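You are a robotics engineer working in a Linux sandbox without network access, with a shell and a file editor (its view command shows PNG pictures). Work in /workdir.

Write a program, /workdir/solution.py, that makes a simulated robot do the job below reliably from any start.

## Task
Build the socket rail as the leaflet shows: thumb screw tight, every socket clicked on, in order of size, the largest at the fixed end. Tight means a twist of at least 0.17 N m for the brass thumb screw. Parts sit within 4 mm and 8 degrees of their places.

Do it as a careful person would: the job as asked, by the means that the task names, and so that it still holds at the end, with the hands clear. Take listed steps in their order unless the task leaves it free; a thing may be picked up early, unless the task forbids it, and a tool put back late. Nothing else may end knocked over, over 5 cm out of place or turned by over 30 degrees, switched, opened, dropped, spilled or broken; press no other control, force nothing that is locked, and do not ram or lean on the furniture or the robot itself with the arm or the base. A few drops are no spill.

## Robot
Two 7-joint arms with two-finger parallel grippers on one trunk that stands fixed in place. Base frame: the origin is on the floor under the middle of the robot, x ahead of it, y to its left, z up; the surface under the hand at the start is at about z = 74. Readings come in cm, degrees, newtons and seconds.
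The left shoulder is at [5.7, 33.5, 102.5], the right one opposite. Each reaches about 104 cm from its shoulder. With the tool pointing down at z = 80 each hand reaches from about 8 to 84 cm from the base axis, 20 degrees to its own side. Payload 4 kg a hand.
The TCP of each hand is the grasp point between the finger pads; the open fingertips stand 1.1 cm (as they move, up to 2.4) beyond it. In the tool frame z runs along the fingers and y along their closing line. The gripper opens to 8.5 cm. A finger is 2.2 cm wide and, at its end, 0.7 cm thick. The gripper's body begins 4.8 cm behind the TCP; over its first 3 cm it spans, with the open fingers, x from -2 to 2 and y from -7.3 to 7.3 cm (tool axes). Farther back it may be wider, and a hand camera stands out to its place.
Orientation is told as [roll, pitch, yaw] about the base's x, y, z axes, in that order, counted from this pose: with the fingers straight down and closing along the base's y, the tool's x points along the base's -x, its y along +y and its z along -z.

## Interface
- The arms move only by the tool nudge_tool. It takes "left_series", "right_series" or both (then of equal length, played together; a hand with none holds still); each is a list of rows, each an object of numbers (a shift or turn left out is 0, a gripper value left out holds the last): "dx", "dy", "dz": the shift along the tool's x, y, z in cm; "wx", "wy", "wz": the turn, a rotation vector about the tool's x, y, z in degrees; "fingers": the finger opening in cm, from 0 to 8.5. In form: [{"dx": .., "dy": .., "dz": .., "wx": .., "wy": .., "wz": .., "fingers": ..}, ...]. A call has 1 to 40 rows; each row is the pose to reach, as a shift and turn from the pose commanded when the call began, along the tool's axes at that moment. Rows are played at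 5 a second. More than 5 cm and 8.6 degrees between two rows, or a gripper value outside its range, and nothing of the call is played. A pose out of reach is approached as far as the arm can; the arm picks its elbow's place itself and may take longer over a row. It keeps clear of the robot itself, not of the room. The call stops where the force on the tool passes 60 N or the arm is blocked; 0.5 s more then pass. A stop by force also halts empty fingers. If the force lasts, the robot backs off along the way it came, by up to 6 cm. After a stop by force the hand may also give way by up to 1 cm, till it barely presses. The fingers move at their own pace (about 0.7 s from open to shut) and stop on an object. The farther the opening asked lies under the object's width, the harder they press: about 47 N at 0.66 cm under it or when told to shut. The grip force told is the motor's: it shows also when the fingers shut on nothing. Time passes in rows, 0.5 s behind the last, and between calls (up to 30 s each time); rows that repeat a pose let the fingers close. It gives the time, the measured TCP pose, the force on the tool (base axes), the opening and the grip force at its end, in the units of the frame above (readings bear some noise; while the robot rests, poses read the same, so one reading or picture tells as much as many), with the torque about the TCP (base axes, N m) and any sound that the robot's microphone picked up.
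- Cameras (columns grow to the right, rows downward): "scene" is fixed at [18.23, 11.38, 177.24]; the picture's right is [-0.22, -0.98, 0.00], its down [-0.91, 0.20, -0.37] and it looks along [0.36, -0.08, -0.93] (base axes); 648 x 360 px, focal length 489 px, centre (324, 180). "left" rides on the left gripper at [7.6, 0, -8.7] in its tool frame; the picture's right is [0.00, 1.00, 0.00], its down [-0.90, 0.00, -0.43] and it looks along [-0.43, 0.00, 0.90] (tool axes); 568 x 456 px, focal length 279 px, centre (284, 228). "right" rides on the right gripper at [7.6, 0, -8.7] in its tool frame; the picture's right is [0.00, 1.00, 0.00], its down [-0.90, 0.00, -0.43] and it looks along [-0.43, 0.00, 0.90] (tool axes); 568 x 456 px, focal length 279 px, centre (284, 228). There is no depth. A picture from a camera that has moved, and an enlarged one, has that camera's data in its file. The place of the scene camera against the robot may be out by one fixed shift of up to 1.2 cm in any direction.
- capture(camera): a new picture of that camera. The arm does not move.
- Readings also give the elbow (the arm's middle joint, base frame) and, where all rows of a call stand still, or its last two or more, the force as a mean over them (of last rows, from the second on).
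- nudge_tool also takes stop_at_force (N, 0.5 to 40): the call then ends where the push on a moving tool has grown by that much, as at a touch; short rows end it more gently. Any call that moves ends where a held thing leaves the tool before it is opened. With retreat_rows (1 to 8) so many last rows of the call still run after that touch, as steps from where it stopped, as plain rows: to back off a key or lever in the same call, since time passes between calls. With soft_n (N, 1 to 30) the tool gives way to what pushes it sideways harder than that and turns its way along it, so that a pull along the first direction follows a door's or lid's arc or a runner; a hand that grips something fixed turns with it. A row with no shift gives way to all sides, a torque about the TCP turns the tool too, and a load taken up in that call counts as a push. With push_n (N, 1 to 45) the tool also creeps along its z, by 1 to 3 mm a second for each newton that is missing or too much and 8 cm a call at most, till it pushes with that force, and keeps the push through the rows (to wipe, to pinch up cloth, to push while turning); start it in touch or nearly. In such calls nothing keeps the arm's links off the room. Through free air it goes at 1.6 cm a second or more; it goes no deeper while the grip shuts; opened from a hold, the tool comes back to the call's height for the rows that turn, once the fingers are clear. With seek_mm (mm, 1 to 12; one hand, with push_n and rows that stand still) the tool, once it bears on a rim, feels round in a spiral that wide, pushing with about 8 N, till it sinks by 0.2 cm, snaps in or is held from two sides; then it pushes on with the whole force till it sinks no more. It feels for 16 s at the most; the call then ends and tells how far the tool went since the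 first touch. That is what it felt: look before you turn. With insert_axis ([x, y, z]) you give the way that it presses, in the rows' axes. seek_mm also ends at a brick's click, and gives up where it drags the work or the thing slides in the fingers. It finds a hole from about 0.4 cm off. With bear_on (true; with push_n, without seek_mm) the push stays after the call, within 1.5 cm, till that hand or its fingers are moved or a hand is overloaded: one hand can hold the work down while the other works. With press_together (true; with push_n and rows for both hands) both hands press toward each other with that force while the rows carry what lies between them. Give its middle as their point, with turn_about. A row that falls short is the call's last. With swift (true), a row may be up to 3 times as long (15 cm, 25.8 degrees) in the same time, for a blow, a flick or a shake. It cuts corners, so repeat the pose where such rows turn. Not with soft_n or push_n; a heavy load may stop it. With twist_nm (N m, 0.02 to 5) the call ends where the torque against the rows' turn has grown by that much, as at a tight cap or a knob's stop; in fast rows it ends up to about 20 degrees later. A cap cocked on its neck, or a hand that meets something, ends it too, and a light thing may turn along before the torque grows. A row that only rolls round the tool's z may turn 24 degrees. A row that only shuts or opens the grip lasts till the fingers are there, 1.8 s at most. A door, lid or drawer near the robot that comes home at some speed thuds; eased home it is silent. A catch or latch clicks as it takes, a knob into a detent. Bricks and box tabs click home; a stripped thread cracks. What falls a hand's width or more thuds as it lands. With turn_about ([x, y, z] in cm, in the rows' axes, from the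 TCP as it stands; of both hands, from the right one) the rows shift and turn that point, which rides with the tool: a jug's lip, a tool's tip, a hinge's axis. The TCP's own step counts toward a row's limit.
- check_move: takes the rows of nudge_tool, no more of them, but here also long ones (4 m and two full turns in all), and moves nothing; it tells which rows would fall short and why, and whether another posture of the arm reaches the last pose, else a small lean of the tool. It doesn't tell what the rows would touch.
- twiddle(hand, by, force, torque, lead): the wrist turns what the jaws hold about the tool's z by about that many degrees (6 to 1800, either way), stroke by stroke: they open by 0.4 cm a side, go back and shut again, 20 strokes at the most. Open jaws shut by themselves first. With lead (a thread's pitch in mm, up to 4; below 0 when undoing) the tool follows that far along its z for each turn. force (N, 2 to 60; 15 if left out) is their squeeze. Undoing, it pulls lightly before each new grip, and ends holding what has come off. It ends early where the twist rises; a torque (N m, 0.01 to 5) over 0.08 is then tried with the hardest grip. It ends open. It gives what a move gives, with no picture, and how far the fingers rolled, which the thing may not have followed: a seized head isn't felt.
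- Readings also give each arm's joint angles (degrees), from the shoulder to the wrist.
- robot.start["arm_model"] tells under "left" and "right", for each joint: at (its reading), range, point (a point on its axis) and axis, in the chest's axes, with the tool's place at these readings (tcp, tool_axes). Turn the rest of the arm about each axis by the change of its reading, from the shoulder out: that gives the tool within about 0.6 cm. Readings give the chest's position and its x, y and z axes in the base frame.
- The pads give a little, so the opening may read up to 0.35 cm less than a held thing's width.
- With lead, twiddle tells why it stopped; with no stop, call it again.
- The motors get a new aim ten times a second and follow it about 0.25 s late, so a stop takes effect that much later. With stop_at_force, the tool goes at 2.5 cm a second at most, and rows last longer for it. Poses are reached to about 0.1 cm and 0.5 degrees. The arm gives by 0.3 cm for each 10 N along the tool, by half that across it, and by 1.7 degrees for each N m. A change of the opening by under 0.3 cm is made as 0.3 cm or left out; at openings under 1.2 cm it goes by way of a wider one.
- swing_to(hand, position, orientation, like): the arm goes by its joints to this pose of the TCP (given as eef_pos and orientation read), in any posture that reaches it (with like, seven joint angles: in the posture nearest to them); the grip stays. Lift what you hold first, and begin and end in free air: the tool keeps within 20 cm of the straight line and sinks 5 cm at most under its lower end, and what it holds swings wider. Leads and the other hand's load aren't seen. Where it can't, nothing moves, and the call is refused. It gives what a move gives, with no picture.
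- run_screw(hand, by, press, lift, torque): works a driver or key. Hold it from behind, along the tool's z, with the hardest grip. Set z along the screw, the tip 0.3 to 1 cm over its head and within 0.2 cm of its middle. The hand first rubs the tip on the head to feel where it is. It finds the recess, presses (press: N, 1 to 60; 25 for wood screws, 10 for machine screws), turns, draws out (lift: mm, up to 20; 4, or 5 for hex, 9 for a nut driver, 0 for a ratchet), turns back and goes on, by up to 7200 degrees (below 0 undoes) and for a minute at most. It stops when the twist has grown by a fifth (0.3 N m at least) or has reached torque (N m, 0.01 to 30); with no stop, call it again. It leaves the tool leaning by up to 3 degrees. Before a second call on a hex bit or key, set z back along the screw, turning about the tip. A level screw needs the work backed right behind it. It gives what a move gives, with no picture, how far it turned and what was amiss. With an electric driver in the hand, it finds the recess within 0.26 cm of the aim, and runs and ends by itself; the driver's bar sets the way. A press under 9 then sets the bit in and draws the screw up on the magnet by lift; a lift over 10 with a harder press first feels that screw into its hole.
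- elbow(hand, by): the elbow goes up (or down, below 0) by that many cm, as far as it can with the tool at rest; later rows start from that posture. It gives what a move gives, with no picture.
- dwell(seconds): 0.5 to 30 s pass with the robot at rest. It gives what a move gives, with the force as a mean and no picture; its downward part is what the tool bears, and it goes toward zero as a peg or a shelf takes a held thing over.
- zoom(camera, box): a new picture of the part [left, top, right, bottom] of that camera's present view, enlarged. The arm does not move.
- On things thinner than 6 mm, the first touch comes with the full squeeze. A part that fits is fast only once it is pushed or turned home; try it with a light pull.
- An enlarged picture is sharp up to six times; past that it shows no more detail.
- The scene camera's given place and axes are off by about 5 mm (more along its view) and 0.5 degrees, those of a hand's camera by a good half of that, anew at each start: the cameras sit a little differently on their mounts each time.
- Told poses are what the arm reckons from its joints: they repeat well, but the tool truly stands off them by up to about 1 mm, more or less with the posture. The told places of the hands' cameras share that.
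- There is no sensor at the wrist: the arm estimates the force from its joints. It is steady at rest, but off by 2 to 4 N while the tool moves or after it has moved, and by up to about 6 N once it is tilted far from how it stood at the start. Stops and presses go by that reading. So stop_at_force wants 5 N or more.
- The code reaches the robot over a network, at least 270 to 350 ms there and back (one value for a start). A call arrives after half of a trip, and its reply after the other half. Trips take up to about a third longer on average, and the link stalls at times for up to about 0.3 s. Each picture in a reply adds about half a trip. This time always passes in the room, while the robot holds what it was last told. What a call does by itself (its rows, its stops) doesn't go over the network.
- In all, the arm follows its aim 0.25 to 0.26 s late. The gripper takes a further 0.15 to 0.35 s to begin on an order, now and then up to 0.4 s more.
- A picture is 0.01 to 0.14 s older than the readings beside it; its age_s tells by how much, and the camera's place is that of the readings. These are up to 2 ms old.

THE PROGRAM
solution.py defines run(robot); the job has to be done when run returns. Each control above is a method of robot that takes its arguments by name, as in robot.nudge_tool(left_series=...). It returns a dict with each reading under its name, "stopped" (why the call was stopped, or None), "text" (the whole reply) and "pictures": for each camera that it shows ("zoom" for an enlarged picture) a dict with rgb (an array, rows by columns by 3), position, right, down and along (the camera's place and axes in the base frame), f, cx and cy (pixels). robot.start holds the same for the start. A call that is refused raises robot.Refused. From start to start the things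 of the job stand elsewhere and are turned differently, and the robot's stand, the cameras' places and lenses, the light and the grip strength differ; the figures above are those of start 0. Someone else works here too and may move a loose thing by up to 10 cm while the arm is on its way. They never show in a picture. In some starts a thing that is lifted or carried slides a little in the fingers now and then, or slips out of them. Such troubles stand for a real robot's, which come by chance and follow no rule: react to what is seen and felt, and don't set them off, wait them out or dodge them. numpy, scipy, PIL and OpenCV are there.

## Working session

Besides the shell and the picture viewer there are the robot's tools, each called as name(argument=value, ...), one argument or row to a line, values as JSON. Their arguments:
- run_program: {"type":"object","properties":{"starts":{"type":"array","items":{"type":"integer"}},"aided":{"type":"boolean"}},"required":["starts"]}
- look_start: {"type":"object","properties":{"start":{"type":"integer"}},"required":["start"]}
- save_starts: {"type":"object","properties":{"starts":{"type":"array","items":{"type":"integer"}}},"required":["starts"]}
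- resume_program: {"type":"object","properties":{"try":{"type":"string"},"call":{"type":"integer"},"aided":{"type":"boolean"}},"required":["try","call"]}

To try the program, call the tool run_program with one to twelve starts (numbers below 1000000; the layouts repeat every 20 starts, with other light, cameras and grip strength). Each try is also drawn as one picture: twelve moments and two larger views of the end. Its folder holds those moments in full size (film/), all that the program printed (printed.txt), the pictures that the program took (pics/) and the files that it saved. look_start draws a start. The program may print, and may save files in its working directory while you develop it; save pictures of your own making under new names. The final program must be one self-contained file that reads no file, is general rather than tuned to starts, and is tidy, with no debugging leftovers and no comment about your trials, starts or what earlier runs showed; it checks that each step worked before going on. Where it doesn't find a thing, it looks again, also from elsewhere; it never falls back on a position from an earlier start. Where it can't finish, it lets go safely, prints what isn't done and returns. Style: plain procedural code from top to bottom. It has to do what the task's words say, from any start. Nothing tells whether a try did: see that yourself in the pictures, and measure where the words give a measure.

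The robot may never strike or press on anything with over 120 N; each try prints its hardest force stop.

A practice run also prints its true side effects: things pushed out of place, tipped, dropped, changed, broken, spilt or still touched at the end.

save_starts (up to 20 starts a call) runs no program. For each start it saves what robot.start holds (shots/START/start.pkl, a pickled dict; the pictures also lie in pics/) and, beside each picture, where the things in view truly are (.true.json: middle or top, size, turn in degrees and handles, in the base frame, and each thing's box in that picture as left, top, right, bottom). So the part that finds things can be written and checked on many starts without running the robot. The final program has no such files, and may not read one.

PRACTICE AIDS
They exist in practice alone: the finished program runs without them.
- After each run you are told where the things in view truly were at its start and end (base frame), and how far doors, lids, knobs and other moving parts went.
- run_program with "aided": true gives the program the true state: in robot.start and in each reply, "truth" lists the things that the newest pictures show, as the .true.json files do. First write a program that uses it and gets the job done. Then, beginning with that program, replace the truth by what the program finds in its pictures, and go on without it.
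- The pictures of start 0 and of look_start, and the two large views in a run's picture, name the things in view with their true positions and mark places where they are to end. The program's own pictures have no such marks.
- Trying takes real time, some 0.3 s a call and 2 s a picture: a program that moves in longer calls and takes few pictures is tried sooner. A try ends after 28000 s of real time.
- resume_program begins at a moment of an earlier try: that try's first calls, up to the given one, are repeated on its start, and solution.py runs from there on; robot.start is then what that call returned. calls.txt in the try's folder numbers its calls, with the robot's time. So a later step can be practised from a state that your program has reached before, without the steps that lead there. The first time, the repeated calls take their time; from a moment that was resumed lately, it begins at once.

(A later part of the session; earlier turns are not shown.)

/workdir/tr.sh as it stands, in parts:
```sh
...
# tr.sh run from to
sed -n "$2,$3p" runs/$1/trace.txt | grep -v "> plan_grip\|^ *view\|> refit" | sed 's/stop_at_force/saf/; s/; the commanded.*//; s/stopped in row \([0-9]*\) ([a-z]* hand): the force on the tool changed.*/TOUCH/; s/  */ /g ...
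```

run_program(
  starts=[709,722,741,765,786,810,831,852,874,895,917,938],
)

```text
start 709: the program ran to its end; ended at 2199 s after 999 calls; force stops 1, the hardest at 60 N; side effects: none; picture: runs/022_start709/film.png
truly, at the start (base frame, cm): red rail clip middle [61.5, -5.9, 76.4], turned 81.0 degrees; red rail clip middle [74.6, -5.1, 76.4], turned -177.0 degrees; red rail clip middle [73.9, -34.7, 76.4], turned -144.0 degrees; red rail clip middle [62.6, -37.2, 76.4], turned 67.0 degrees; red rail clip middle [69.5, 1.9, 76.4], turned 157.0 degrees; red rail clip middle [67.6, -25.0, 76.4], turned 20.0 degrees; red rail clip middle [73.8, -26.8, 76.4], turned -8.0 degrees; red rail clip middle [60.4, -27.7, 76.4], turned 28.0 degrees; black rail stop middle [57.1, -35.3, 76.3], turned -151.0 degrees; twenty-four millimetre impact socket middle [62.2, 21.7, 77.1], turned -90.0 degrees; twenty-two millimetre impact socket middle [72.1, 10.6, 77.1], turned 173.0 degrees; twenty-one millimetre impact socket middle [68.0, 37.9, 75.6], turned 51.0 degrees; nineteen millimetre impact socket middle [60.5, 15.6, 76.6], turned 147.0 degrees; seventeen millimetre impact socket middle [60.0, 29.2, 76.5], turned 93.0 degrees; fifteen millimetre impact socket middle [68.8, 15.1, 77.1], turned -90.0 degrees; thirteen millimetre impact socket middle [58.8, 9.4, 76.4], turned 67.0 degrees
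truly, at the end (base frame, cm): red rail clip middle [54.2, 2.8, 77.1], turned 90.0 degrees; red rail clip middle [54.2, -12.5, 77.1], turned 90.0 degrees; red rail clip middle [54.2, 6.6, 77.1], turned -90.0 degrees; red rail clip middle [54.2, -1.0, 77.1], turned 90.0 degrees; red rail clip middle [54.2, -8.6, 77.1], turned 92.0 degrees; red rail clip middle [54.2, 14.2, 77.1], turned 90.0 degrees; red rail clip middle [54.2, -4.8, 77.1], turned -90.0 degrees; red rail clip middle [54.2, 10.4, 77.1], turned 90.0 degrees; black rail stop middle [54.3, -15.8, 77.0], turned -90.0 degrees; twenty-four millimetre impact socket middle [54.2, 14.2, 79.0], turned -180.0 degrees; twenty-two millimetre impact socket middle [54.2, 10.4, 79.0], turned -88.0 degrees; twenty-one millimetre impact socket middle [54.2, 6.6, 79.0], turned 2.0 degrees; nineteen millimetre impact socket middle [54.2, 2.8, 79.0], turned 2.0 degrees; seventeen millimetre impact socket middle [54.2, -1.0, 79.0], turned 89.0 degrees; fifteen millimetre impact socket middle [54.2, -4.8, 79.0], turned -178.0 degrees; thirteen millimetre impact socket middle [54.2, -8.6, 79.0], turned 94.0 degrees
socket 21: the socket 21 slipped out of the fingers
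socket 13: the socket 13 slipped out of the fingers
The socket rail is built.
calls 999 views 172 cpu 46 {'swing_to': [254.0, 612.0, 886.0], 'zoom': [156.0, 103.0, 0.0], 'capture': [16.0, 12.0, 0.0], 'nudge_tool': [466.0, 1061.0, 947.0], 'nudge_tool+push': [102.0, 774.0, 236.0], 'twiddle': [3.0, 251.0, 130.0], 'dwell': [2.0, 3.0, 4.0]}

start 722: the program ran to its end; ended at 2179 s after 962 calls; force stops 0; side effects: none; picture: runs/022_start722/film.png
truly, at the start (base frame, cm): red rail clip middle [58.0, -25.8, 76.4], turned -167.0 degrees; red rail clip middle [67.7, -18.8, 76.4], turned -161.0 degrees; red rail clip middle [62.9, -31.1, 76.4], turned 96.0 degrees; red rail clip middle [73.4, -26.9, 76.4], turned 17.0 degrees; red rail clip middle [73.4, 2.7, 76.4], turned -36.0 degrees; red rail clip middle [68.1, -6.7, 76.4], turned 151.0 degrees; red rail clip middle [75.2, -33.4, 76.4], turned 79.0 degrees; red rail clip middle [59.0, -38.4, 76.4], turned -10.0 degrees; black rail stop middle [47.9, -9.7, 76.3], turned -76.0 degrees; twenty-four millimetre impact socket middle [62.2, 21.7, 77.1], turned -90.0 degrees; twenty-two millimetre impact socket middle [71.3, 10.0, 77.1], turned -95.0 degrees; twenty-one millimetre impact socket middle [66.5, 34.1, 76.2], turned 68.0 degrees; nineteen millimetre impact socket middle [62.2, 15.1, 77.1], turned -90.0 degrees; seventeen millimetre impact socket middle [53.2, 39.9, 75.3], turned -51.0 degrees; fifteen millimetre impact socket middle [68.8, 15.1, 77.1], turned -90.0 degrees; thirteen millimetre impact socket middle [62.9, 3.6, 76.4], turned -108.0 degrees
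truly, at the end (base frame, cm): red rail clip middle [54.3, -8.9, 77.1], turned 90.0 degrees; red rail clip middle [54.3, -12.7, 77.1], turned -90.0 degrees; red rail clip middle [54.3, 2.7, 77.1], turned 90.0 degrees; red rail clip middle [54.3, -5.0, 77.1], turned 90.0 degrees; black rail stop middle [54.3, -16.0, 77.0], turned -90.0 degrees; twenty-four millimetre impact socket middle [54.3, 14.1, 79.0], turned -179.0 degrees; twenty-two millimetre impact socket middle [54.3, 10.3, 79.0], turned -87.0 degrees; twenty-one millimetre impact socket middle [54.3, 6.5, 79.0], turned -178.0 degrees; nineteen millimetre impact socket middle [54.3, 2.7, 79.0], turned -179.0 degrees; seventeen millimetre impact socket middle [54.3, -1.1, 79.0], turned -90.0 degrees; fifteen millimetre impact socket middle [54.3, -5.0, 79.0], turned -87.0 degrees; thirteen millimetre impact socket middle [54.3, -8.9, 79.0], turned 88.0 degrees; ten millimetre impact socket middle [54.3, -12.7, 79.0], turned 1.0 degrees; brass thumb screw middle [54.3, -15.9, 77.7], turned -120.0 degrees
socket 15: the socket 15 did not click home
The socket rail is built.
calls 962 views 151 cpu 38 {'swing_to': [217.0, 558.0, 803.0], 'zoom': [143.0, 94.0, 0.0], 'capture': [8.0, 6.0, 0.0], 'nudge_tool': [445.0, 1111.0, 931.0], 'nudge_tool+push': [146.0, 1072.0, 315.0], 'twiddle': [3.0, 244.0, 129.0]}

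start 741: the program ran to its end; ended at 2531 s after 1148 calls; force stops 0; side effects: none; picture: runs/022_start741/film.png
truly, at the start (base frame, cm): red rail clip middle [68.3, 3.9, 76.4], turned 177.0 degrees; red rail clip middle [64.8, -10.6, 76.4], turned 42.0 degrees; red rail clip middle [74.9, -28.0, 76.4], turned 25.0 degrees; red rail clip middle [76.4, -37.8, 76.4], turned 48.0 degrees; red rail clip middle [74.4, -18.5, 76.4], turned -140.0 degrees; red rail clip middle [64.0, -3.5, 76.4], turned -159.0 degrees; red rail clip middle [60.7, -40.1, 76.1], turned 74.0 degrees; red rail clip middle [65.7, -33.5, 76.4], turned 66.0 degrees; black rail stop middle [44.4, -25.8, 75.8], turned -127.0 degrees; twenty-four millimetre impact socket middle [64.0, 21.7, 77.1], turned 99.0 degrees; twenty-two millimetre impact socket middle [68.8, 8.5, 77.1], turned -90.0 degrees; twenty-one millimetre impact socket middle [67.9, 34.9, 75.5], turned 104.0 degrees; nineteen millimetre impact socket middle [59.9, 14.5, 76.6], turned -87.0 degrees; seventeen millimetre impact socket middle [61.2, 32.0, 76.5], turned -170.0 degrees; fifteen millimetre impact socket middle [71.8, 15.3, 76.4], turned 36.0 degrees; thirteen millimetre impact socket middle [62.2, 5.8, 76.4], turned 147.0 degrees
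truly, at the end (base frame, cm): red rail clip middle [54.3, -8.8, 77.1], turned 90.0 degrees; red rail clip middle [54.4, 10.3, 77.1], turned 90.0 degrees; red rail clip middle [54.3, -4.9, 77.1], turned 90.0 degrees; red rail clip middle [54.3, -12.6, 77.1], turned -90.0 degrees; red rail clip middle [54.3, 14.2, 77.1], turned -90.0 degrees; red rail clip middle [54.3, -1.1, 77.1], turned 90.0 degrees; black rail stop middle [54.3, -15.9, 77.0], turned -90.0 degrees; twenty-four millimetre impact socket middle [54.3, 14.2, 79.0], turned 3.0 degrees; twenty-two millimetre impact socket middle [54.4, 10.3, 79.0], turned 179.0 degrees; twenty-one millimetre impact socket middle [54.3, 6.5, 79.0], turned 90.0 degrees; nineteen millimetre impact socket middle [54.4, 2.7, 79.1], turned 0.0 degrees; seventeen millimetre impact socket middle [54.3, -1.1, 79.0], turned 91.0 degrees; fifteen millimetre impact socket middle [54.3, -4.9, 79.0], turned 1.0 degrees; thirteen millimetre impact socket middle [54.3, -8.8, 79.0], turned -2.0 degrees; ten millimetre impact socket middle [54.2, -12.6, 79.0], turned 92.0 degrees; brass thumb screw middle [54.3, -15.9, 77.7], turned -123.0 degrees
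screw: the screw is not where it was
socket 22: the socket 22 does not drop over its stud
socket 15: the socket 15 slipped out of the fingers
socket 10: the socket 10 slipped out of the fingers
The socket rail is built.
calls 1148 views 178 cpu 47 {'swing_to': [279.0, 730.0, 995.0], 'zoom': [170.0, 115.0, 0.0], 'capture': [8.0, 6.0, 0.0], 'nudge_tool': [527.0, 1154.0, 1074.0], 'nudge_tool+push': [159.0, 1060.0, 329.0], 'twiddle': [3.0, 215.0, 133.0], 'dwell': [2.0, 3.0, 4.0]}

start 765: the program ran to its end; ended at 2131 s after 925 calls; force stops 0; side effects: none; picture: runs/022_start765/film.png
truly, at the start (base frame, cm): red rail clip middle [65.4, -12.8, 76.4], turned -59.0 degrees; red rail clip middle [71.4, -18.0, 76.4], turned -144.0 degrees; red rail clip middle [62.2, -22.7, 76.4], turned -90.0 degrees; red rail clip middle [66.6, -27.8, 76.4], turned -166.0 degrees; red rail clip middle [65.9, 6.8, 76.4], turned 122.0 degrees; red rail clip middle [62.4, -1.3, 76.4], turned 75.0 degrees; red rail clip middle [73.4, -35.0, 76.2], turned -42.0 degrees; black rail stop middle [56.3, -35.3, 75.8], turned -126.0 degrees; twenty-four millimetre impact socket middle [59.7, 26.4, 77.1], turned 52.0 degrees; twenty-two millimetre impact socket middle [73.0, 18.0, 77.1], turned 112.0 degrees; twenty-one millimetre impact socket middle [68.4, 37.5, 76.7], turned -177.0 degrees; nineteen millimetre impact socket middle [62.2, 20.1, 77.1], turned -90.0 degrees; seventeen millimetre impact socket middle [65.3, 31.7, 76.5], turned 154.0 degrees; fifteen millimetre impact socket middle [68.1, 22.3, 76.4], turned 178.0 degrees; thirteen millimetre impact socket middle [62.6, 15.4, 76.4], turned -43.0 degrees; ten millimetre impact socket middle [72.1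, 27.7, 76.3], turned 155.0 degrees
truly, at the end (base frame, cm): red rail clip middle [54.2, 7.6, 77.1], turned -90.0 degrees; red rail clip middle [54.2, -3.8, 77.1], turned -90.0 degrees; red rail clip middle [54.2, 3.8, 77.1], turned -90.0 degrees; red rail clip middle [54.2, 19.0, 77.1], turned -90.0 degrees; red rail clip middle [54.2, 0.0, 77.1], turned 90.0 degrees; red rail clip middle [54.2, 15.2, 77.1], turned 90.0 degrees; red rail clip middle [54.2, -7.7, 77.1], turned -90.0 degrees; red rail clip middle [54.2, 11.4, 77.1], turned 90.0 degrees; black rail stop middle [54.3, -11.0, 77.0], turned -90.0 degrees; twenty-four millimetre impact socket middle [54.2, 19.0, 79.0], turned 0.0 degrees; twenty-two millimetre impact socket middle [54.2, 15.2, 79.0], turned -178.0 degrees; twenty-one millimetre impact socket middle [54.2, 11.4, 79.0], turned -3.0 degrees; nineteen millimetre impact socket middle [54.2, 7.6, 79.0], turned -178.0 degrees; seventeen millimetre impact socket middle [54.2, 3.8, 79.0], turned 93.0 degrees; fifteen millimetre impact socket middle [54.2, 0.0, 79.0], turned 92.0 degrees; thirteen millimetre impact socket middle [54.2, -3.8, 79.0], turned 1.0 degrees
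clip: the fingers closed to 0.0 cm on the clip
clip: the clip slipped out of the fingers
socket 21: the socket 21 slipped out of the fingers
The socket rail is built.
calls 925 views 148 cpu 45 {'swing_to': [219.0, 540.0, 799.0], 'zoom': [140.0, 99.0, 0.0], 'capture': [8.0, 7.0, 0.0], 'nudge_tool': [447.0, 1007.0, 951.0], 'dwell': [2.0, 3.0, 4.0], 'nudge_tool+push': [106.0, 767.0, 250.0], 'twiddle': [3.0, 208.0, 130.0]}

start 786: the program ran to its end; ended at 2527 s after 1091 calls; force stops 0; side effects: none; picture: runs/022_start786/film.png
truly, at the start (base frame, cm): red rail clip middle [65.9, -8.8, 76.4], turned 149.0 degrees; red rail clip middle [76.3, -15.0, 76.4], turned 158.0 degrees; red rail clip middle [69.9, -46.4, 75.7], turned -90.0 degrees; red rail clip middle [64.2, -39.0, 76.4], turned 101.0 degrees; red rail clip middle [77.7, -5.2, 76.4], turned 24.0 degrees; red rail clip middle [69.6, -20.0, 76.4], turned -35.0 degrees; red rail clip middle [75.6, -34.3, 76.4], turned 7.0 degrees; red rail clip middle [84.2, -40.5, 75.9], turned 0.0 degrees; black rail stop middle [48.3, -34.5, 75.1], turned -55.0 degrees; twenty-four millimetre impact socket middle [67.2, 16.7, 77.1], turned -90.0 degrees; twenty-two millimetre impact socket middle [76.0, 0.4, 77.1], turned 151.0 degrees; twenty-one millimetre impact socket middle [73.2, 36.7, 75.6], turned -118.0 degrees; nineteen millimetre impact socket middle [63.9, 7.6, 76.6], turned -83.0 degrees; seventeen millimetre impact socket middle [64.2, 22.6, 76.5], turned 10.0 degrees; fifteen millimetre impact socket middle [75.9, 9.8, 76.4], turned -55.0 degrees; thirteen millimetre impact socket middle [67.2, 3.5, 77.1], turned -90.0 degrees
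truly, at the end (base frame, cm): red rail clip middle [59.2, 1.6, 77.1], turned 90.0 degrees; red rail clip middle [59.2, -9.8, 77.1], turned 90.0 degrees; red rail clip middle [59.2, -6.0, 77.1], turned -90.0 degrees; red rail clip middle [59.2, -2.2, 77.1], turned 90.0 degrees; red rail clip middle [59.2, -13.6, 77.1], turned -90.0 degrees; red rail clip middle [59.2, -17.5, 77.1], turned 90.0 degrees; black rail stop middle [59.2, -20.8, 77.0], turned -90.0 degrees; twenty-four millimetre impact socket middle [59.3, 9.2, 79.0], turned -180.0 degrees; twenty-two millimetre impact socket middle [59.3, 5.4, 79.0], turned 178.0 degrees; twenty-one millimetre impact socket middle [59.2, 1.6, 79.0], turned 2.0 degrees; nineteen millimetre impact socket middle [59.2, -2.2, 79.0], turned 90.0 degrees; seventeen millimetre impact socket middle [59.2, -6.0, 79.0], turned -90.0 degrees; fifteen millimetre impact socket middle [59.2, -9.8, 79.0], turned -90.0 degrees; thirteen millimetre impact socket middle [59.2, -13.6, 79.0], turned -2.0 degrees; ten millimetre impact socket middle [59.1, -17.6, 79.0], turned -88.0 degrees; brass thumb screw middle [59.2, -20.9, 77.7], turned -156.0 degrees
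clip: the fingers closed to 0.0 cm on the clip
clip: the clip is not where it was
clip: the clip slipped out of the fingers
The socket rail is built.
calls 1091 views 173 cpu 43 {'swing_to': [266.0, 714.0, 1024.0], 'zoom': [165.0, 114.0, 0.0], 'capture': [8.0, 6.0, 0.0], 'nudge_tool': [501.0, 1174.0, 1060.0], 'dwell': [1.0, 1.0, 2.0], 'nudge_tool+push': [147.0, 1056.0, 310.0], 'twiddle': [3.0, 265.0, 133.0]}

start 810: the program ran to its end; ended at 2464 s after 1106 calls; force stops 0; side effects: none; picture: runs/022_start810/film.png
truly, at the start (base frame, cm): red rail clip middle [62.4, 2.7, 76.4], turned -88.0 degrees; red rail clip middle [59.6, -12.6, 76.4], turned 167.0 degrees; red rail clip middle [65.9, -30.7, 75.7], turned -1.0 degrees; red rail clip middle [75.8, -30.2, 76.0], turned -23.0 degrees; red rail clip middle [63.0, 8.9, 76.4], turned 154.0 degrees; red rail clip middle [72.8, -9.4, 76.4], turned -86.0 degrees; red rail clip middle [57.1, -31.1, 75.2], turned 179.0 degrees; red rail clip middle [64.7, -23.0, 76.4], turned -46.0 degrees; black rail stop middle [42.5, -8.8, 75.3], turned 169.0 degrees; twenty-four millimetre impact socket middle [63.4, 33.3, 77.1], turned 136.0 degrees; twenty-two millimetre impact socket middle [69.8, 14.2, 77.1], turned -55.0 degrees; twenty-one millimetre impact socket middle [68.2, 39.1, 76.7], turned -120.0 degrees; nineteen millimetre impact socket middle [62.2, 25.1, 77.1], turned -90.0 degrees; seventeen millimetre impact socket middle [61.8, 41.1, 76.5], turned -167.0 degrees; fifteen millimetre impact socket middle [67.5, 21.8, 76.4], turned -58.0 degrees; thirteen millimetre impact socket middle [61.4, 19.4, 76.4], turned 95.0 degrees
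truly, at the end (base frame, cm): red rail clip middle [54.3, 16.6, 77.1], turned -90.0 degrees; red rail clip middle [54.3, 20.4, 77.1], turned 91.0 degrees; red rail clip middle [54.2, 1.3, 77.1], turned 90.0 degrees; red rail clip middle [54.2, -2.5, 77.1], turned 90.0 degrees; red rail clip middle [54.3, 12.8, 77.1], turned 90.0 degrees; red rail clip middle [54.2, 5.2, 77.1], turned -90.0 degrees; red rail clip middle [54.3, 24.2, 77.1], turned -90.0 degrees; black rail stop middle [54.3, -5.9, 77.0], turned -90.0 degrees; twenty-four millimetre impact socket middle [54.3, 24.2, 79.0], turned 91.0 degrees; twenty-two millimetre impact socket middle [54.3, 20.4, 79.0], turned -88.0 degrees; twenty-one millimetre impact socket middle [54.3, 16.6, 79.0], turned 88.0 degrees; nineteen millimetre impact socket middle [54.3, 12.8, 79.0], turned -178.0 degrees; seventeen millimetre impact socket middle [54.3, 9.0, 79.0], turned 93.0 degrees; fifteen millimetre impact socket middle [54.2, 5.2, 79.0], turned 90.0 degrees; thirteen millimetre impact socket middle [54.2, 1.3, 79.0], turned 2.0 degrees; ten millimetre impact socket middle [54.2, -2.5, 79.0], turned 177.0 degrees
clip: the clip slipped out of the fingers
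clip: the fingers closed to 0.0 cm on the clip
clip: the clip slipped out of the fingers
socket 15: the socket 15 slipped out of the fingers
socket 15: the socket 15 slipped out of the fingers
The socket rail is built.
calls 1106 views 180 cpu 47 {'swing_to': [260.0, 674.0, 964.0], 'zoom': [164.0, 109.0, 0.0], 'capture': [16.0, 12.0, 0.0], 'nudge_tool': [493.0, 1160.0, 1017.0], 'dwell': [3.0, 4.0, 5.0], 'nudge_tool+push': [167.0, 1098.0, 353.0], 'twiddle': [3.0, 256.0, 130.0]}

start 831: the program ran to its end; ended at 2253 s after 981 calls; force stops 0; side effects: none; picture: runs/022_start831/film.png
truly, at the start (base frame, cm): red rail clip middle [74.8, -5.8, 76.4], turned 0.0 degrees; red rail clip middle [70.6, -15.2, 76.4], turned 154.0 degrees; red rail clip middle [58.4, -19.0, 76.4], turned 129.0 degrees; red rail clip middle [78.7, -21.8, 76.1], turned -55.0 degrees; red rail clip middle [63.6, -7.7, 76.4], turned -105.0 degrees; red rail clip middle [73.7, 8.0, 76.4], turned 124.0 degrees; red rail clip middle [74.5, -31.0, 75.2], turned -166.0 degrees; red rail clip middle [68.5, -20.9, 76.4], turned -19.0 degrees; black rail stop middle [55.6, -28.9, 76.3], turned 66.0 degrees; twenty-four millimetre impact socket middle [60.4, 36.3, 77.1], turned -54.0 degrees; twenty-two millimetre impact socket middle [67.4, 15.1, 77.1], turned -106.0 degrees; twenty-one millimetre impact socket middle [69.5, 41.9, 76.7], turned 17.0 degrees; nineteen millimetre impact socket middle [62.2, 25.1, 77.1], turned -90.0 degrees; seventeen millimetre impact socket middle [60.7, 44.8, 75.9], turned 88.0 degrees; fifteen millimetre impact socket middle [72.2, 22.9, 76.4], turned 163.0 degrees; thirteen millimetre impact socket middle [60.6, 19.9, 76.4],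 turned -52.0 degrees
truly, at the end (base frame, cm): red rail clip middle [54.2, 5.1, 77.1], turned -90.0 degrees; red rail clip middle [54.2, 16.5, 77.1], turned 90.0 degrees; red rail clip middle [54.2, 8.9, 77.1], turned 90.0 degrees; red rail clip middle [54.2, -2.5, 77.1], turned -90.0 degrees; red rail clip middle [54.2, 12.7, 77.1], turned -90.0 degrees; red rail clip middle [54.2, 1.3, 77.1], turned -90.0 degrees; red rail clip middle [54.3, 24.1, 77.1], turned -90.0 degrees; red rail clip middle [54.2, 20.3, 77.1], turned -90.0 degrees; black rail stop middle [54.2, -5.9, 77.0], turned 90.0 degrees; twenty-four millimetre impact socket middle [54.3, 24.1, 79.0], turned -179.0 degrees; twenty-two millimetre impact socket middle [54.2, 20.3, 79.0], turned -178.0 degrees; twenty-one millimetre impact socket middle [54.2, 16.5, 79.0], turned 88.0 degrees; nineteen millimetre impact socket middle [54.2, 12.7, 79.0], turned -180.0 degrees; seventeen millimetre impact socket middle [54.2, 8.9, 79.0], turned -179.0 degrees; fifteen millimetre impact socket middle [54.2, 5.1, 79.0], turned 91.0 degrees; thirteen millimetre impact socket middle [54.2, 1.3, 79.0], turned 1.0 degrees
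socket 24: the fingers closed to 0.0 cm on the socket 24
socket 17: the socket 17 is not where it was
The socket rail is built.
calls 981 views 166 cpu 41 {'swing_to': [241.0, 610.0, 887.0], 'zoom': [150.0, 108.0, 0.0], 'capture': [16.0, 13.0, 0.0], 'nudge_tool': [455.0, 1101.0, 969.0], 'nudge_tool+push': [116.0, 885.0, 267.0], 'twiddle': [3.0, 256.0, 130.0]}

start 852: the program ran to its end; ended at 2330 s after 1009 calls; force stops 3, the hardest at 60 N; side effects: none; picture: runs/022_start852/film.png
truly, at the start (base frame, cm): red rail clip middle [63.6, -11.7, 76.4], turned -86.0 degrees; red rail clip middle [72.4, 13.5, 76.4], turned 6.0 degrees; red rail clip middle [67.2, -20.4, 76.4], turned 107.0 degrees; red rail clip middle [82.6, -27.1, 76.4], turned 46.0 degrees; red rail clip middle [79.3, 13.9, 76.4], turned -32.0 degrees; red rail clip middle [64.1, 5.4, 76.4], turned 93.0 degrees; red rail clip middle [68.2, -26.8, 76.4], turned -94.0 degrees; red rail clip middle [75.6, -30.0, 76.2], turned -127.0 degrees; black rail stop middle [52.5, -6.5, 76.3], turned -147.0 degrees; twenty-four millimetre impact socket middle [67.2, 31.7, 77.1], turned -90.0 degrees; twenty-two millimetre impact socket middle [73.8, 18.5, 77.1], turned -90.0 degrees; twenty-one millimetre impact socket middle [71.9, 41.1, 76.7], turned -76.0 degrees; nineteen millimetre impact socket middle [67.2, 25.1, 77.1], turned -90.0 degrees; seventeen millimetre impact socket middle [64.4, 37.7, 76.5], turned -81.0 degrees; fifteen millimetre impact socket middle [71.7, 24.0, 76.4], turned 11.0 degrees; thirteen millimetre impact socket middle [65.1, 19.8, 76.4], turned -27.0 degrees
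truly, at the end (base frame, cm): red rail clip middle [59.3, 5.0, 77.1], turned -90.0 degrees; red rail clip middle [59.2, 1.2, 77.1], turned -90.0 degrees; red rail clip middle [59.3, 24.1, 77.1], turned 90.0 degrees; red rail clip middle [59.2, -2.6, 77.1], turned -90.0 degrees; black rail stop middle [59.2, -6.0, 77.0], turned -90.0 degrees; twenty-four millimetre impact socket middle [59.3, 24.1, 79.0], turned -177.0 degrees; twenty-two millimetre impact socket middle [59.3, 20.2, 79.0], turned -177.0 degrees; twenty-one millimetre impact socket middle [59.3, 16.4, 79.0], turned 90.0 degrees; nineteen millimetre impact socket middle [59.2, 12.6, 79.0], turned 179.0 degrees; seventeen millimetre impact socket middle [59.3, 8.8, 79.0], turned 93.0 degrees; fifteen millimetre impact socket middle [59.3, 5.0, 79.0], turned 3.0 degrees; thirteen millimetre impact socket middle [59.2, 1.2, 79.0], turned 2.0 degrees; ten millimetre impact socket middle [59.2, -2.6, 79.0], turned 90.0 degrees; brass thumb screw middle [59.3, -5.9, 77.7], turned -118.0 degrees
clip: the clip is not where it was
The socket rail is built.
calls 1009 views 152 cpu 42 {'swing_to': [229.0, 587.0, 846.0], 'zoom': [144.0, 99.0, 0.0], 'capture': [8.0, 6.0, 0.0], 'nudge_tool': [484.0, 1183.0, 1032.0], 'nudge_tool+push': [141.0, 1014.0, 318.0], 'twiddle': [3.0, 262.0, 133.0]}

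start 874: the program ran to its end; ended at 2277 s after 1018 calls; force stops 0; side effects: none; picture: runs/022_start874/film.png
truly, at the start (base frame, cm): red rail clip middle [65.1, -1.6, 76.4], turned 149.0 degrees; red rail clip middle [68.9, 3.8, 76.4], turned -180.0 degrees; red rail clip middle [62.3, -33.3, 76.4], turned -90.0 degrees; red rail clip middle [74.8, -22.5, 76.4], turned -86.0 degrees; red rail clip middle [63.2, -9.3, 76.4], turned 111.0 degrees; red rail clip middle [71.5, -14.6, 76.4], turned -8.0 degrees; red rail clip middle [60.4, -27.5, 76.4], turned 48.0 degrees; red rail clip middle [68.4, -22.0, 76.4], turned -8.0 degrees; black rail stop middle [42.3, -15.8, 75.1], turned 21.0 degrees; twenty-four millimetre impact socket middle [62.2, 26.7, 77.1], turned -90.0 degrees; twenty-two millimetre impact socket middle [71.3, 8.6, 77.1], turned 9.0 degrees; twenty-one millimetre impact socket middle [69.2, 36.3, 76.7], turned -24.0 degrees; nineteen millimetre impact socket middle [59.6, 17.8, 76.6], turned 83.0 degrees; seventeen millimetre impact socket middle [61.9, 37.2, 76.5], turned -31.0 degrees; fifteen millimetre impact socket middle [70.0, 14.4, 76.4], turned 10.0 degrees; thirteen millimetre impact socket middle [63.1, 9.2, 76.4], turned 42.0 degrees
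truly, at the end (base frame, cm): red rail clip middle [54.3, 11.6, 77.1], turned 90.0 degrees; red rail clip middle [54.3, -7.7, 77.1], turned 89.0 degrees; red rail clip middle [54.3, -3.8, 77.1], turned -89.0 degrees; red rail clip middle [54.3, 7.7, 77.1], turned 90.0 degrees; black rail stop middle [54.2, -11.0, 77.0], turned 90.0 degrees; twenty-four millimetre impact socket middle [54.3, 19.2, 79.0], turned -177.0 degrees; twenty-two millimetre impact socket middle [54.3, 15.4, 79.0], turned 93.0 degrees; twenty-one millimetre impact socket middle [54.3, 11.6, 79.0], turned 93.0 degrees; nineteen millimetre impact socket middle [54.3, 7.7, 79.0], turned 2.0 degrees; seventeen millimetre impact socket middle [54.4, 3.9, 79.0], turned 90.0 degrees; fifteen millimetre impact socket middle [54.3, 0.1, 79.0], turned 92.0 degrees; thirteen millimetre impact socket middle [54.3, -3.8, 79.0], turned 1.0 degrees; ten millimetre impact socket middle [54.3, -7.7, 79.0], turned 87.0 degrees; brass thumb screw middle [54.3, -10.9, 77.7], turned -55.0 degrees
socket 15: the socket 15 slipped out of the fingers
socket 10: something is in the way of the socket 10
The socket rail is built.
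calls 1018 views 155 cpu 43 {'swing_to': [234.0, 589.0, 836.0], 'zoom': [147.0, 99.0, 0.0], 'capture': [8.0, 6.0, 0.0], 'nudge_tool': [480.0, 1064.0, 994.0], 'nudge_tool+push': [145.0, 1044.0, 317.0], 'twiddle': [3.0, 240.0, 130.0], 'dwell': [1.0, 1.0, 2.0]}

start 895: the program ran to its end; ended at 2185 s after 975 calls; force stops 0; side effects: none; picture: runs/022_start895/film.png
truly, at the start (base frame, cm): red rail clip middle [64.5, -15.9, 76.4], turned -78.0 degrees; red rail clip middle [76.9, -7.8, 76.4], turned 160.0 degrees; red rail clip middle [64.0, -26.3, 76.4], turned 13.0 degrees; red rail clip middle [70.0, -36.7, 76.4], turned -101.0 degrees; red rail clip middle [78.7, -16.7, 76.4], turned -3.0 degrees; red rail clip middle [67.5, -3.6, 76.4], turned -134.0 degrees; red rail clip middle [82.5, -29.7, 76.4], turned 121.0 degrees; red rail clip middle [77.0, -33.8, 76.4], turned 65.0 degrees; black rail stop middle [47.8, -20.0, 75.1], turned -7.0 degrees; twenty-four millimetre impact socket middle [66.1, 25.5, 77.1], turned -54.0 degrees; twenty-two millimetre impact socket middle [75.3, 5.8, 77.1], turned -33.0 degrees; twenty-one millimetre impact socket middle [74.5, 27.2, 76.7], turned -84.0 degrees; nineteen millimetre impact socket middle [68.5, 13.5, 76.6], turned 36.0 degrees; seventeen millimetre impact socket middle [70.1, 34.3, 76.0], turned 107.0 degrees; fifteen millimetre impact socket middle [73.8, 15.1, 77.1], turned -90.0 degrees; thirteen millimetre impact socket middle [63.5, 5.5, 76.4], turned 88.0 degrees
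truly, at the end (base frame, cm): red rail clip middle [59.3, -1.0, 77.1], turned -90.0 degrees; red rail clip middle [59.4, -8.6, 77.1], turned 90.0 degrees; red rail clip middle [59.3, 2.8, 77.1], turned -90.0 degrees; red rail clip middle [59.3, -4.8, 77.1], turned -90.0 degrees; red rail clip middle [59.2, 10.4, 77.1], turned -90.0 degrees; red rail clip middle [59.2, -12.5, 77.1], turned 90.0 degrees; red rail clip middle [59.2, 6.6, 77.1], turned 90.0 degrees; black rail stop middle [59.3, -15.8, 77.0], turned -90.0 degrees; twenty-four millimetre impact socket middle [59.3, 14.2, 79.0], turned -177.0 degrees; twenty-two millimetre impact socket middle [59.2, 10.4, 79.0], turned 1.0 degrees; twenty-one millimetre impact socket middle [59.2, 6.6, 79.0], turned 88.0 degrees; nineteen millimetre impact socket middle [59.3, 2.8, 79.0], turned 0.0 degrees; seventeen millimetre impact socket middle [59.3, -1.0, 79.0], turned 90.0 degrees; fifteen millimetre impact socket middle [59.3, -4.8, 79.0], turned -179.0 degrees; thirteen millimetre impact socket middle [59.4, -8.6, 79.0], turned -89.0 degrees; ten millimetre impact socket middle [59.2, -12.5, 79.0], turned -91.0 degrees
The socket rail is built.
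calls 975 views 157 cpu 40 {'swing_to': [230.0, 589.0, 830.0], 'zoom': [149.0, 100.0, 0.0], 'capture': [8.0, 6.0, 0.0], 'nudge_tool': [481.0, 1077.0, 985.0], 'nudge_tool+push': [104.0, 811.0, 239.0], 'twiddle': [3.0, 266.0, 130.0]}

start 917: the program ran to its end; ended at 2056 s after 915 calls; force stops 0; side effects: none; picture: runs/022_start917/film.png
truly, at the start (base frame, cm): red rail clip middle [74.6, 8.9, 76.4], turned 83.0 degrees; red rail clip middle [68.4, 1.8, 76.4], turned -116.0 degrees; red rail clip middle [67.5, -25.9, 76.4], turned -69.0 degrees; red rail clip middle [58.7, -35.5, 76.0], turned 130.0 degrees; red rail clip middle [59.9, -13.6, 76.4], turned 80.0 degrees; red rail clip middle [64.6, -19.7, 76.4], turned 132.0 degrees; red rail clip middle [74.4, -26.7, 76.4], turned -84.0 degrees; red rail clip middle [67.3, -35.5, 75.7], turned 0.0 degrees; black rail stop middle [49.8, -18.6, 76.3], turned -113.0 degrees; twenty-four millimetre impact socket middle [62.2, 26.7, 77.1], turned -90.0 degrees; twenty-two millimetre impact socket middle [71.5, 14.3, 77.1], turned -79.0 degrees; twenty-one millimetre impact socket middle [69.6, 37.0, 76.7], turned -45.0 degrees; nineteen millimetre impact socket middle [59.7, 19.0, 76.6], turned 130.0 degrees; seventeen millimetre impact socket middle [60.2, 37.6, 76.5], turned 77.0 degrees; fifteen millimetre impact socket middle [64.5, 19.3, 76.4], turned -72.0 degrees; thirteen millimetre impact socket middle [61.7, 10.8, 76.4], turned -104.0 degrees
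truly, at the end (base frame, cm): red rail clip middle [54.2, -7.6, 77.1], turned 89.0 degrees; red rail clip middle [54.2, 19.1, 77.1], turned -90.0 degrees; red rail clip middle [54.2, 0.1, 77.1], turned -90.0 degrees; red rail clip middle [54.3, -3.8, 77.1], turned 90.0 degrees; black rail stop middle [54.2, -10.9, 77.0], turned -90.0 degrees; twenty-four millimetre impact socket middle [54.2, 19.1, 79.0], turned -177.0 degrees; twenty-two millimetre impact socket middle [54.2, 15.3, 79.0], turned -2.0 degrees; twenty-one millimetre impact socket middle [54.2, 11.5, 79.0], turned 179.0 degrees; nineteen millimetre impact socket middle [54.2, 7.7, 79.0], turned 90.0 degrees; seventeen millimetre impact socket middle [54.2, 3.9, 79.0], turned 92.0 degrees; fifteen millimetre impact socket middle [54.2, 0.1, 79.0], turned 1.0 degrees; thirteen millimetre impact socket middle [54.3, -3.8, 79.0], turned -90.0 degrees; ten millimetre impact socket middle [54.2, -7.6, 79.0], turned 88.0 degrees; brass thumb screw middle [54.3, -10.9, 77.7], turned 103.0 degrees
The socket rail is built.
calls 915 views 142 cpu 40 {'swing_to': [215.0, 517.0, 750.0], 'zoom': [134.0, 90.0, 0.0], 'capture': [8.0, 6.0, 0.0], 'nudge_tool': [438.0, 1059.0, 913.0], 'nudge_tool+push': [117.0, 888.0, 261.0], 'twiddle': [3.0, 250.0, 132.0]}

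start 938: the program ran to its end; ended at 2495 s after 1133 calls; force stops 0; side effects: none; picture: runs/022_start938/film.png
truly, at the start (base frame, cm): red rail clip middle [65.2, -11.3, 76.4], turned -63.0 degrees; red rail clip middle [72.2, 3.1, 76.4], turned -171.0 degrees; red rail clip middle [69.7, -17.9, 76.4], turned -136.0 degrees; red rail clip middle [68.0, -27.6, 76.4], turned 122.0 degrees; red rail clip middle [78.3, 16.1, 76.4], turned -178.0 degrees; red rail clip middle [68.6, -2.6, 76.4], turned 12.0 degrees; red rail clip middle [78.8, -28.0, 76.4], turned -119.0 degrees; red rail clip middle [84.1, -19.1, 75.9], turned 6.0 degrees; black rail stop middle [62.1, -22.2, 76.3], turned -127.0 degrees; twenty-four millimetre impact socket middle [67.2, 31.7, 77.1], turned -90.0 degrees; twenty-two millimetre impact socket middle [78.2, 22.9, 77.1], turned 92.0 degrees; twenty-one millimetre impact socket middle [76.1, 38.0, 76.7], turned 173.0 degrees; nineteen millimetre impact socket middle [68.5, 26.5, 76.6], turned -40.0 degrees; seventeen millimetre impact socket middle [67.2, 38.3, 77.1], turned -90.0 degrees; fifteen millimetre impact socket middle [73.8, 25.1, 77.1], turned -90.0 degrees; thirteen millimetre impact socket middle [69.2, 15.7, 76.4], turned 180.0 degrees
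truly, at the end (base frame, cm): red rail clip middle [59.2, 12.7, 77.1], turned -90.0 degrees; red rail clip middle [59.2, 8.9, 77.1], turned 89.0 degrees; red rail clip middle [59.3, 20.3, 77.1], turned -91.0 degrees; red rail clip middle [59.2, 16.5, 77.1], turned 90.0 degrees; red rail clip middle [59.2, 1.3, 77.1], turned 89.0 degrees; red rail clip middle [59.2, 5.1, 77.1], turned -91.0 degrees; red rail clip middle [59.2, -2.5, 77.1], turned -90.0 degrees; black rail stop middle [59.2, -5.9, 77.0], turned -90.0 degrees; twenty-four millimetre impact socket middle [59.2, 24.1, 79.0], turned 178.0 degrees; twenty-two millimetre impact socket middle [59.3, 20.3, 79.0], turned -94.0 degrees; twenty-one millimetre impact socket middle [59.2, 16.5, 79.0], turned 93.0 degrees; nineteen millimetre impact socket middle [59.2, 12.7, 79.0], turned -1.0 degrees; seventeen millimetre impact socket middle [59.2, 8.9, 79.0], turned 180.0 degrees; fifteen millimetre impact socket middle [59.2, 5.1, 79.0], turned 178.0 degrees; thirteen millimetre impact socket middle [59.2, 1.3, 79.0], turned -3.0 degrees; ten millimetre impact socket middle [59.2, -2.5, 79.0], turned 92.0 degrees
clip: the fingers closed to 0.0 cm on the clip
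stop: the stop slipped out of the fingers
screw: the screw is not where it was
socket 19: there is no room to set the socket 19 down
socket 19: the socket 19 slipped out of the fingers
socket 13: the socket 13 slipped out of the fingers
socket 10: the socket 10 slipped out of the fingers
The socket rail is built.
calls 1133 views 195 cpu 50 {'swing_to': [291.0, 703.0, 1043.0], 'zoom': [171.0, 114.0, 0.0], 'capture': [24.0, 15.0, 0.0], 'nudge_tool': [505.0, 1166.0, 1028.0], 'dwell': [4.0, 9.0, 7.0], 'nudge_tool+push': [135.0, 980.0, 292.0], 'twiddle': [3.0, 263.0, 132.0]}
```

```bash
cd /workdir; grep -h "60 N\|passed\|limit" runs/022_start852/trace.txt runs/022_start709/trace.txt | cut -c1-230; echo; grep -c "heard: snap" runs/022_*/trace.txt | sed 's/runs.022_//; s/.trace.txt//' | tr '\n' ' '; echo; f() { grep -v "^ *view" runs/022_start$1/trace.txt | grep -B$3 -A$4 -m1 "$2" | sed 's/; the commanded pose.*//; s/stopped in row/stop/; s/the force on the tool changed by as much as was asked/touch/' | cut -c1-150; echo; }; f 722 '!! the socket 15 did not click' 22 12;  f 874 '!! something is in the way' 7 14
```

```text
  #625 nudge l {'push_n': 35} [59.22 16.3  83.35] [-0.4  0.2 90.1] F [-0.1  0.   2.2] Mz 0.17 w 1.57 heard: snap stopped in row 4 (left hand): the force on the tool passed its limit at 60 N (the readings are from after the 
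  #773 nudge l {'push_n': 30} [59.27  8.65 83.33] [-0.3  0.3 89.5] F [0.4 0.9 3.1] Mz 0.16 w 1.51 heard: snap stopped in row 4 (left hand): the force on the tool passed its limit at 60 N (the readings are from after the 
  #848 nudge l {'push_n': 35} [59.22  4.88 83.35] [-0.3  0.5 89.7] F [-0.6 -0.3  2.8] Mz 0.34 w 1.32 heard: snap stopped in row 5 (left hand): the force on the tool passed its limit at 60 N (the readings are from after the 
  #917 nudge r {'push_n': 40} [54.3  -8.67 83.33] [  0.7   0.3 -90.1] F [ 1.2 -0.2  0.2] Mz -0.12 w 1.15 heard: snap stopped in row 4 (right hand): the force on the tool passed its limit at 60 N (the readings are from after the

start709:8 start722:8 start741:8 start765:8 start786:8 start810:8 start831:8 start852:8 start874:8 start895:8 start917:8 start938:8 
  > refit #764 left <clip [54.37 -5.08 77.17] t0 m0.59/0.00 right w1.23 o2.5 c-0.1> [<socket 24 [54.24 13.99 79.02] t0 m0.55/0.00 left w3.47 o4.8 c-0.
   = <clip [54.41 -4.96 77.17] t0 m0.61/0.00 right w1.23 o2.5 c-0.1> [0.04 0.12 0.  ]
  #766 nudge l  [49.41 -5.15 86.82] [-0.1 -0.1 90.3] F [ 1.7  0.  -1.4] Mz -0.02 w 2.49
  > refit_held #766 left
   = held <socket 15 [-0.38 -0.    3.07] t180 m0.57/0.00 left w2.49 o3.8 c-0.3> [-0.38 -0.    4.97] axis [ 0.  0. -1.] was [-0.09 -0.01  4.71] [-0. -0
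  #768 nudge l  [54.07 -5.28 87.01] [ 0.1 -0.1 50.3] F [ 0.9 -0.4 -1.8] Mz -0.12 w 2.49
  #769 nudge l {'stop_at_force': 10} [54.22 -5.32 83.81] [ 0.1 -0.1 49.9] F [ 1.9 -1.1 -0.4] Mz 0.07 w 2.49
  #770 nudge l {'stop_at_force': 15} [54.18 -5.19 83.81] [-0.1  0.4 49.9] F [ 2.7 -1.  -0.6] Mz 0.02 w 2.49
  #771 nudge l {'stop_at_force': 6} [54.16 -5.23 83.07] [ 0.1 -0.1 49.9] F [ 1.4 -0.2  0.1] Mz 0.01 w 2.49 stop 5 (left hand): touch
  #772 nudge l {'push_n': 16} [54.16 -5.25 83.06] [-0.1 -0.2 49.9] F [-1.8  2.7 15.3] Mz 0.05 w 2.49
  #773 nudge l {'push_n': 16} [54.14 -5.42 82.97] [-0.3 -0.1 55.9] F [-1.1  1.1 14.1] Mz -0.02 w 2.49
  #774 nudge l {'push_n': 16} [54.15 -5.52 82.85] [-0.3 -0.2 61.9] F [-2.7  2.4 15. ] Mz -0.09 w 2.49
  #775 nudge l {'push_n': 8} [54.18 -5.51 82.84] [-0.1  0.2 63.6] F [-0.4  0.4  7.1] Mz 0.05 w 2.49
  #776 nudge l  [54.18 -5.49 82.84] [-0.1  0.2 63.6] F [ 0.8 -0.6  2.8] Mz 0.05 w 2.49
  #777 nudge l  [54.17 -5.5  82.85] [-0.1  0.2 63.6] F [ 1.   0.4 -0.9] Mz 0.02 w 3.08
  #778 nudge l {'stop_at_force': 20} [54.16 -5.28 86.07] [-0.1  0.2 63.5] F [ 1.6 -0.7 -0.3] Mz -0.05 w 3.08
 > press_rim #778 left <socket 15 [54.35 -5.19 79.02] t0 m0.57/0.00 left w2.49 o3.8 c-0.3> 90.04359293298431
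  #779 nudge l  [54.15 -5.29 86.04] [-0.1 -0.3 63.5] F [ 1.3  0.1 -0.7] Mz -0.04 w 1.29
  #780 nudge l {'stop_at_force': 10} [54.39 -5.19 85.  ] [ 0.3  0.  89.9] F [ 2.2 -0.4  0.5] Mz -0.15 w 1.29
  #781 nudge l {'stop_at_force': 8} [54.39 -5.18 83.35] [ 0.   0.2 90.3] F [2.  0.  1.2] Mz -0.06 w 1.29
  #782 nudge l {'push_n': 10} [54.3  -5.02 81.95] [ 0.   0.3 90.3] F [-2.2  3.3  9.8] Mz -0.09 w 1.37
  #783 nudge l  [54.24 -5.31 88.8 ] [-0.3 -0.2 89.8] F [ 2.5  0.5 -0.3] Mz -0.16 w 1.29
 !! the socket 15 did not click home
> make_safe #783
> look_at #783 [54.19 -4.78 79.12]
 = <socket 15 [54.17 -7.11 79.22] t60 m0.80/0.00>
> take_stock #790
> mount_socket #790 socket 15
 > make_handy #790 <socket 15 [54.17 -7.11 79.22] t60 m0.80/0.00> right
  > plan_grip #790 right <socket 15 [54.17 -7.11 79.22] t60 m0.80/0.00> {tilt 0}
   = <socket 15 [-0.28  0.    1.37] t135 m0.80/0.00 right w2.48 o3.8 c0.0> 0.1s
  > grasp #790 <socket 15 [54.17 -7.11 79.22] t60 m0.80/0.00> <socket 15 [-0.28  0.    1.37] t135 m0.80/0.00 right w2.48 o3.8 c0.0>
   > refit #793 right <socket 15 [54.17 -7.11 79.22] t60 m0.80/0.00>
    = <socket 15 [54.16 -7.12 79.22] t60 m0.66/0.00> [-0.01 -0.01  0.  ]
   #795 nudge r  [54.14 -7.76 86.95] [  0.  -14.6  86.7] F [0.2 1.  1.3] Mz 0.13 w 3.75

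   #953 nudge l  [68.35 30.04 78.01] [   0.  -30. -120.] F [-2.9  0.4 -1.4] Mz 0.29 w 2.24
  #954 nudge l  [68.35 30.05 81.53] [   0.   -29.9 -119.9] F [-1.9  0.4 -1.7] Mz 0.21 w 2.24
  > set_down #954 {tilt 0}
   #958 nudge l {'stop_at_force': 8} [41.33 18.88 79.05] [ 0.  59.9 59.9] F [-3.4  0.3 -1.4] Mz 0.47 w 2.2 stop 2 (left hand): touch
   #959 nudge l {'stop_at_force': 6} [41.33 18.89 79.05] [ 0.  59.9 59.9] F [-2.9  0.1 -1.4] Mz 0.36 w 2.2 stop 3 (left hand): touch
   #960 nudge l {'stop_at_force': 11} [41.33 18.92 79.04] [-0.3 60.2 59.6] F [-3.3  0.7 -1. ] Mz 0.44 w 2.2 stop 3 (left hand): touch
   #961 nudge l  [41.32 18.91 79.11] [-0.3 60.2 59.6] F [-3.   1.5 -3.1] Mz 0.44 w 2.2
   !! something is in the way of the socket 10
  !! something is in the way of the socket 10
 !! something is in the way of the socket 10
> make_safe #961
 #962 nudge l {'stop_at_force': 20} [41.31 18.88 83.11] [-0.3 60.2 59.6] F [-3.2  2.1 -2.9] Mz 0.63 w 2.2
 > set_down #962 {tilt 0}
  #964 nudge l {'stop_at_force': 8} [41.3  18.93 79.04] [-0.3 60.1 60. ] F [-2.2  1.4 -0.3] Mz 0.41 w 2.2 stop 2 (left hand): touch
  #965 nudge l {'stop_at_force': 6} [41.33 18.93 79.04] [ 0.1 60.1 60.3] F [-2.   0.4 -0.4] Mz 0.4 w 2.2 stop 3 (left hand): touch
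  #966 nudge l {'stop_at_force': 11} [41.34 18.96 79.06] [ 0.1 59.6 60.4] F [-3.4  0.4 -1. ] Mz 0.54 w 2.2 stop 4 (left hand): touch
  #967 nudge l  [41.35 18.95 79.19] [ 0.2 59.6 60. ] F [-3.3  0.6 -2.3] Mz 0.56 w 2.2
  !! something is in the way of the socket 10
 #968 nudge l {'stop_at_force': 9} [41.34 18.96 79.06] [ 0.2 59.7 60. ] F [-3.5  0.1  0.4] Mz 0.59 w 2.2 stop 1 (left hand): touch
 #969 nudge l  [41.34 18.96 79.06] [ 0.3 59.7 60. ] F [-3.2  0.   0.3] Mz 0.58 w 3.04
 #970 nudge l {'stop_at_force': 20} [41.33 18.98 85.55] [ 0.2 59.7 59.9] F [-3.8  0.6 -1. ] Mz 0.59 w 3.04
> look_at #970 [40.5  17.5  75.89]
```

```bash
cd /workdir && cat > t51.py <<'E'
import re,glob,collections
for f in sorted(glob.glob('runs/02[12]_*/trace.txt')):
    L=open(f).read().split('\n'); F=[]; tw=[]
    for i,l in enumerate(L):
        m=re.search(r"\{'push_n': (\d+)\}.*heard: snap",l)
        if m: F.append(int(m[1]))
        elif 'heard: snap' in l: F.append(l.strip()[:30])
        if ' twidd ' in l: tw.append((re.search(r'rolled: (\S+)',l)[1],'T' if 'torque asked' in l else '-'))
    print(f.split('/')[1],F,tw, 'other sounds',collections.Counter(re.findall(r'heard: (?!snap)([a-z ,]+)','\n'.join(L))))
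E
python t51.py
```

```text
021_start427 [15, 25, 15, 20, 20, 30, 20, 40] [('900.0', '-'), ('530.0', 'T'), ('2.0', 'T')] other sounds Counter()
021_start448 [35, 25, 30, 30, 20, 25, 30, 30] [('900.0', '-'), ('530.0', 'T'), ('1.0', 'T')] other sounds Counter()
021_start469 [25, 30, 20, 30, 20, 30] [('900.0', '-'), ('540.0', 'T'), ('2.0', 'T')] other sounds Counter()
021_start493 [20, 35, 30, 30, 20, 25, 25, 30] [('900.0', '-'), ('560.0', 'T'), ('1.0', 'T')] other sounds Counter()
021_start515 [15, 15, 25, 35, 35, 20, 35, 20] [('900.0', '-'), ('540.0', 'T'), ('1.0', 'T')] other sounds Counter()
021_start536 [25, 30, 30, 20, 25, 20, 20, 25] [('900.0', '-'), ('540.0', 'T'), ('1.0', 'T')] other sounds Counter()
021_start557 [25, 20, 20, 20, 15, 30, 25, 30] [('900.0', '-'), ('530.0', 'T'), ('1.0', 'T')] other sounds Counter()
021_start578 [15, 25, 20, 30, 30, 30, 25, 25] [('900.0', '-'), ('520.0', 'T'), ('1.0', 'T')] other sounds Counter()
021_start600 [20, 20, 25, 30, 25, 25, 30, 30] [('900.0', '-'), ('530.0', 'T'), ('0.0', 'T')] other sounds Counter()
021_start624 [30, 30, 25, 35, 15, 20, 20, 30] [('900.0', '-'), ('559.0', 'T'), ('1.0', 'T')] other sounds Counter()
021_start659 [35, 20, 20, 25, 15, 25, 25, 30] [('900.0', '-'), ('530.0', 'T'), ('0.0', 'T')] other sounds Counter()
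021_start663 [20, 20, 20, 30, 30, 30, 20, 25] [('900.0', '-'), ('535.0', 'T'), ('0.0', 'T')] other sounds Counter()
022_start709 [30, 25, 25, 25, 25, 20, 40, 30] [('900.0', '-'), ('540.0', 'T'), ('1.0', 'T')] other sounds Counter()
022_start722 [30, 25, 30, 20, 25, 35, 20, 30] [('900.0', '-'), ('540.0', 'T'), ('1.0', 'T')] other sounds Counter()
022_start741 [35, 25, 20, 15, 25, 25, 30, 25] [('900.0', '-'), ('540.0', 'T'), ('1.0', 'T')] other sounds Counter()
022_start765 [25, 25, 20, 25, 20, 30, 25, 35] [('900.0', '-'), ('531.0', 'T'), ('1.0', 'T')] other sounds Counter()
022_start786 [20, 25, 25, 25, 20, 15, 30, 25] [('900.0', '-'), ('540.0', 'T'), ('2.0', 'T')] other sounds Counter()
022_start810 [25, 15, 30, 25, 20, 25, 20, 30] [('900.0', '-'), ('546.0', 'T'), ('2.0', 'T')] other sounds Counter()
022_start831 [25, 20, 30, 25, 20, 20, 25, 30] [('900.0', '-'), ('546.0', 'T'), ('1.0', 'T')] other sounds Counter()
022_start852 [20, 35, 35, 20, 30, 35, 20, 25] [('900.0', '-'), ('563.0', 'T'), ('1.0', 'T')] other sounds Counter()
022_start874 [35, 25, 30, 15, 15, 30, 25, 20] [('900.0', '-'), ('531.0', 'T'), ('1.0', 'T')] other sounds Counter()
022_start895 [35, 25, 25, 30, 25, 20, 15, 25] [('900.0', '-'), ('530.0', 'T'), ('0.0', 'T')] other sounds Counter()
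022_start917 [15, 20, 25, 30, 15, 30, 15, 25] [('900.0', '-'), ('530.0', 'T'), ('2.0', 'T')] other sounds Counter()
022_start938 [15, 35, 25, 25, 30, 25, 20, 15] [('900.0', '-'), ('566.0', 'T'), ('2.0', 'T')] other sounds Counter()
```

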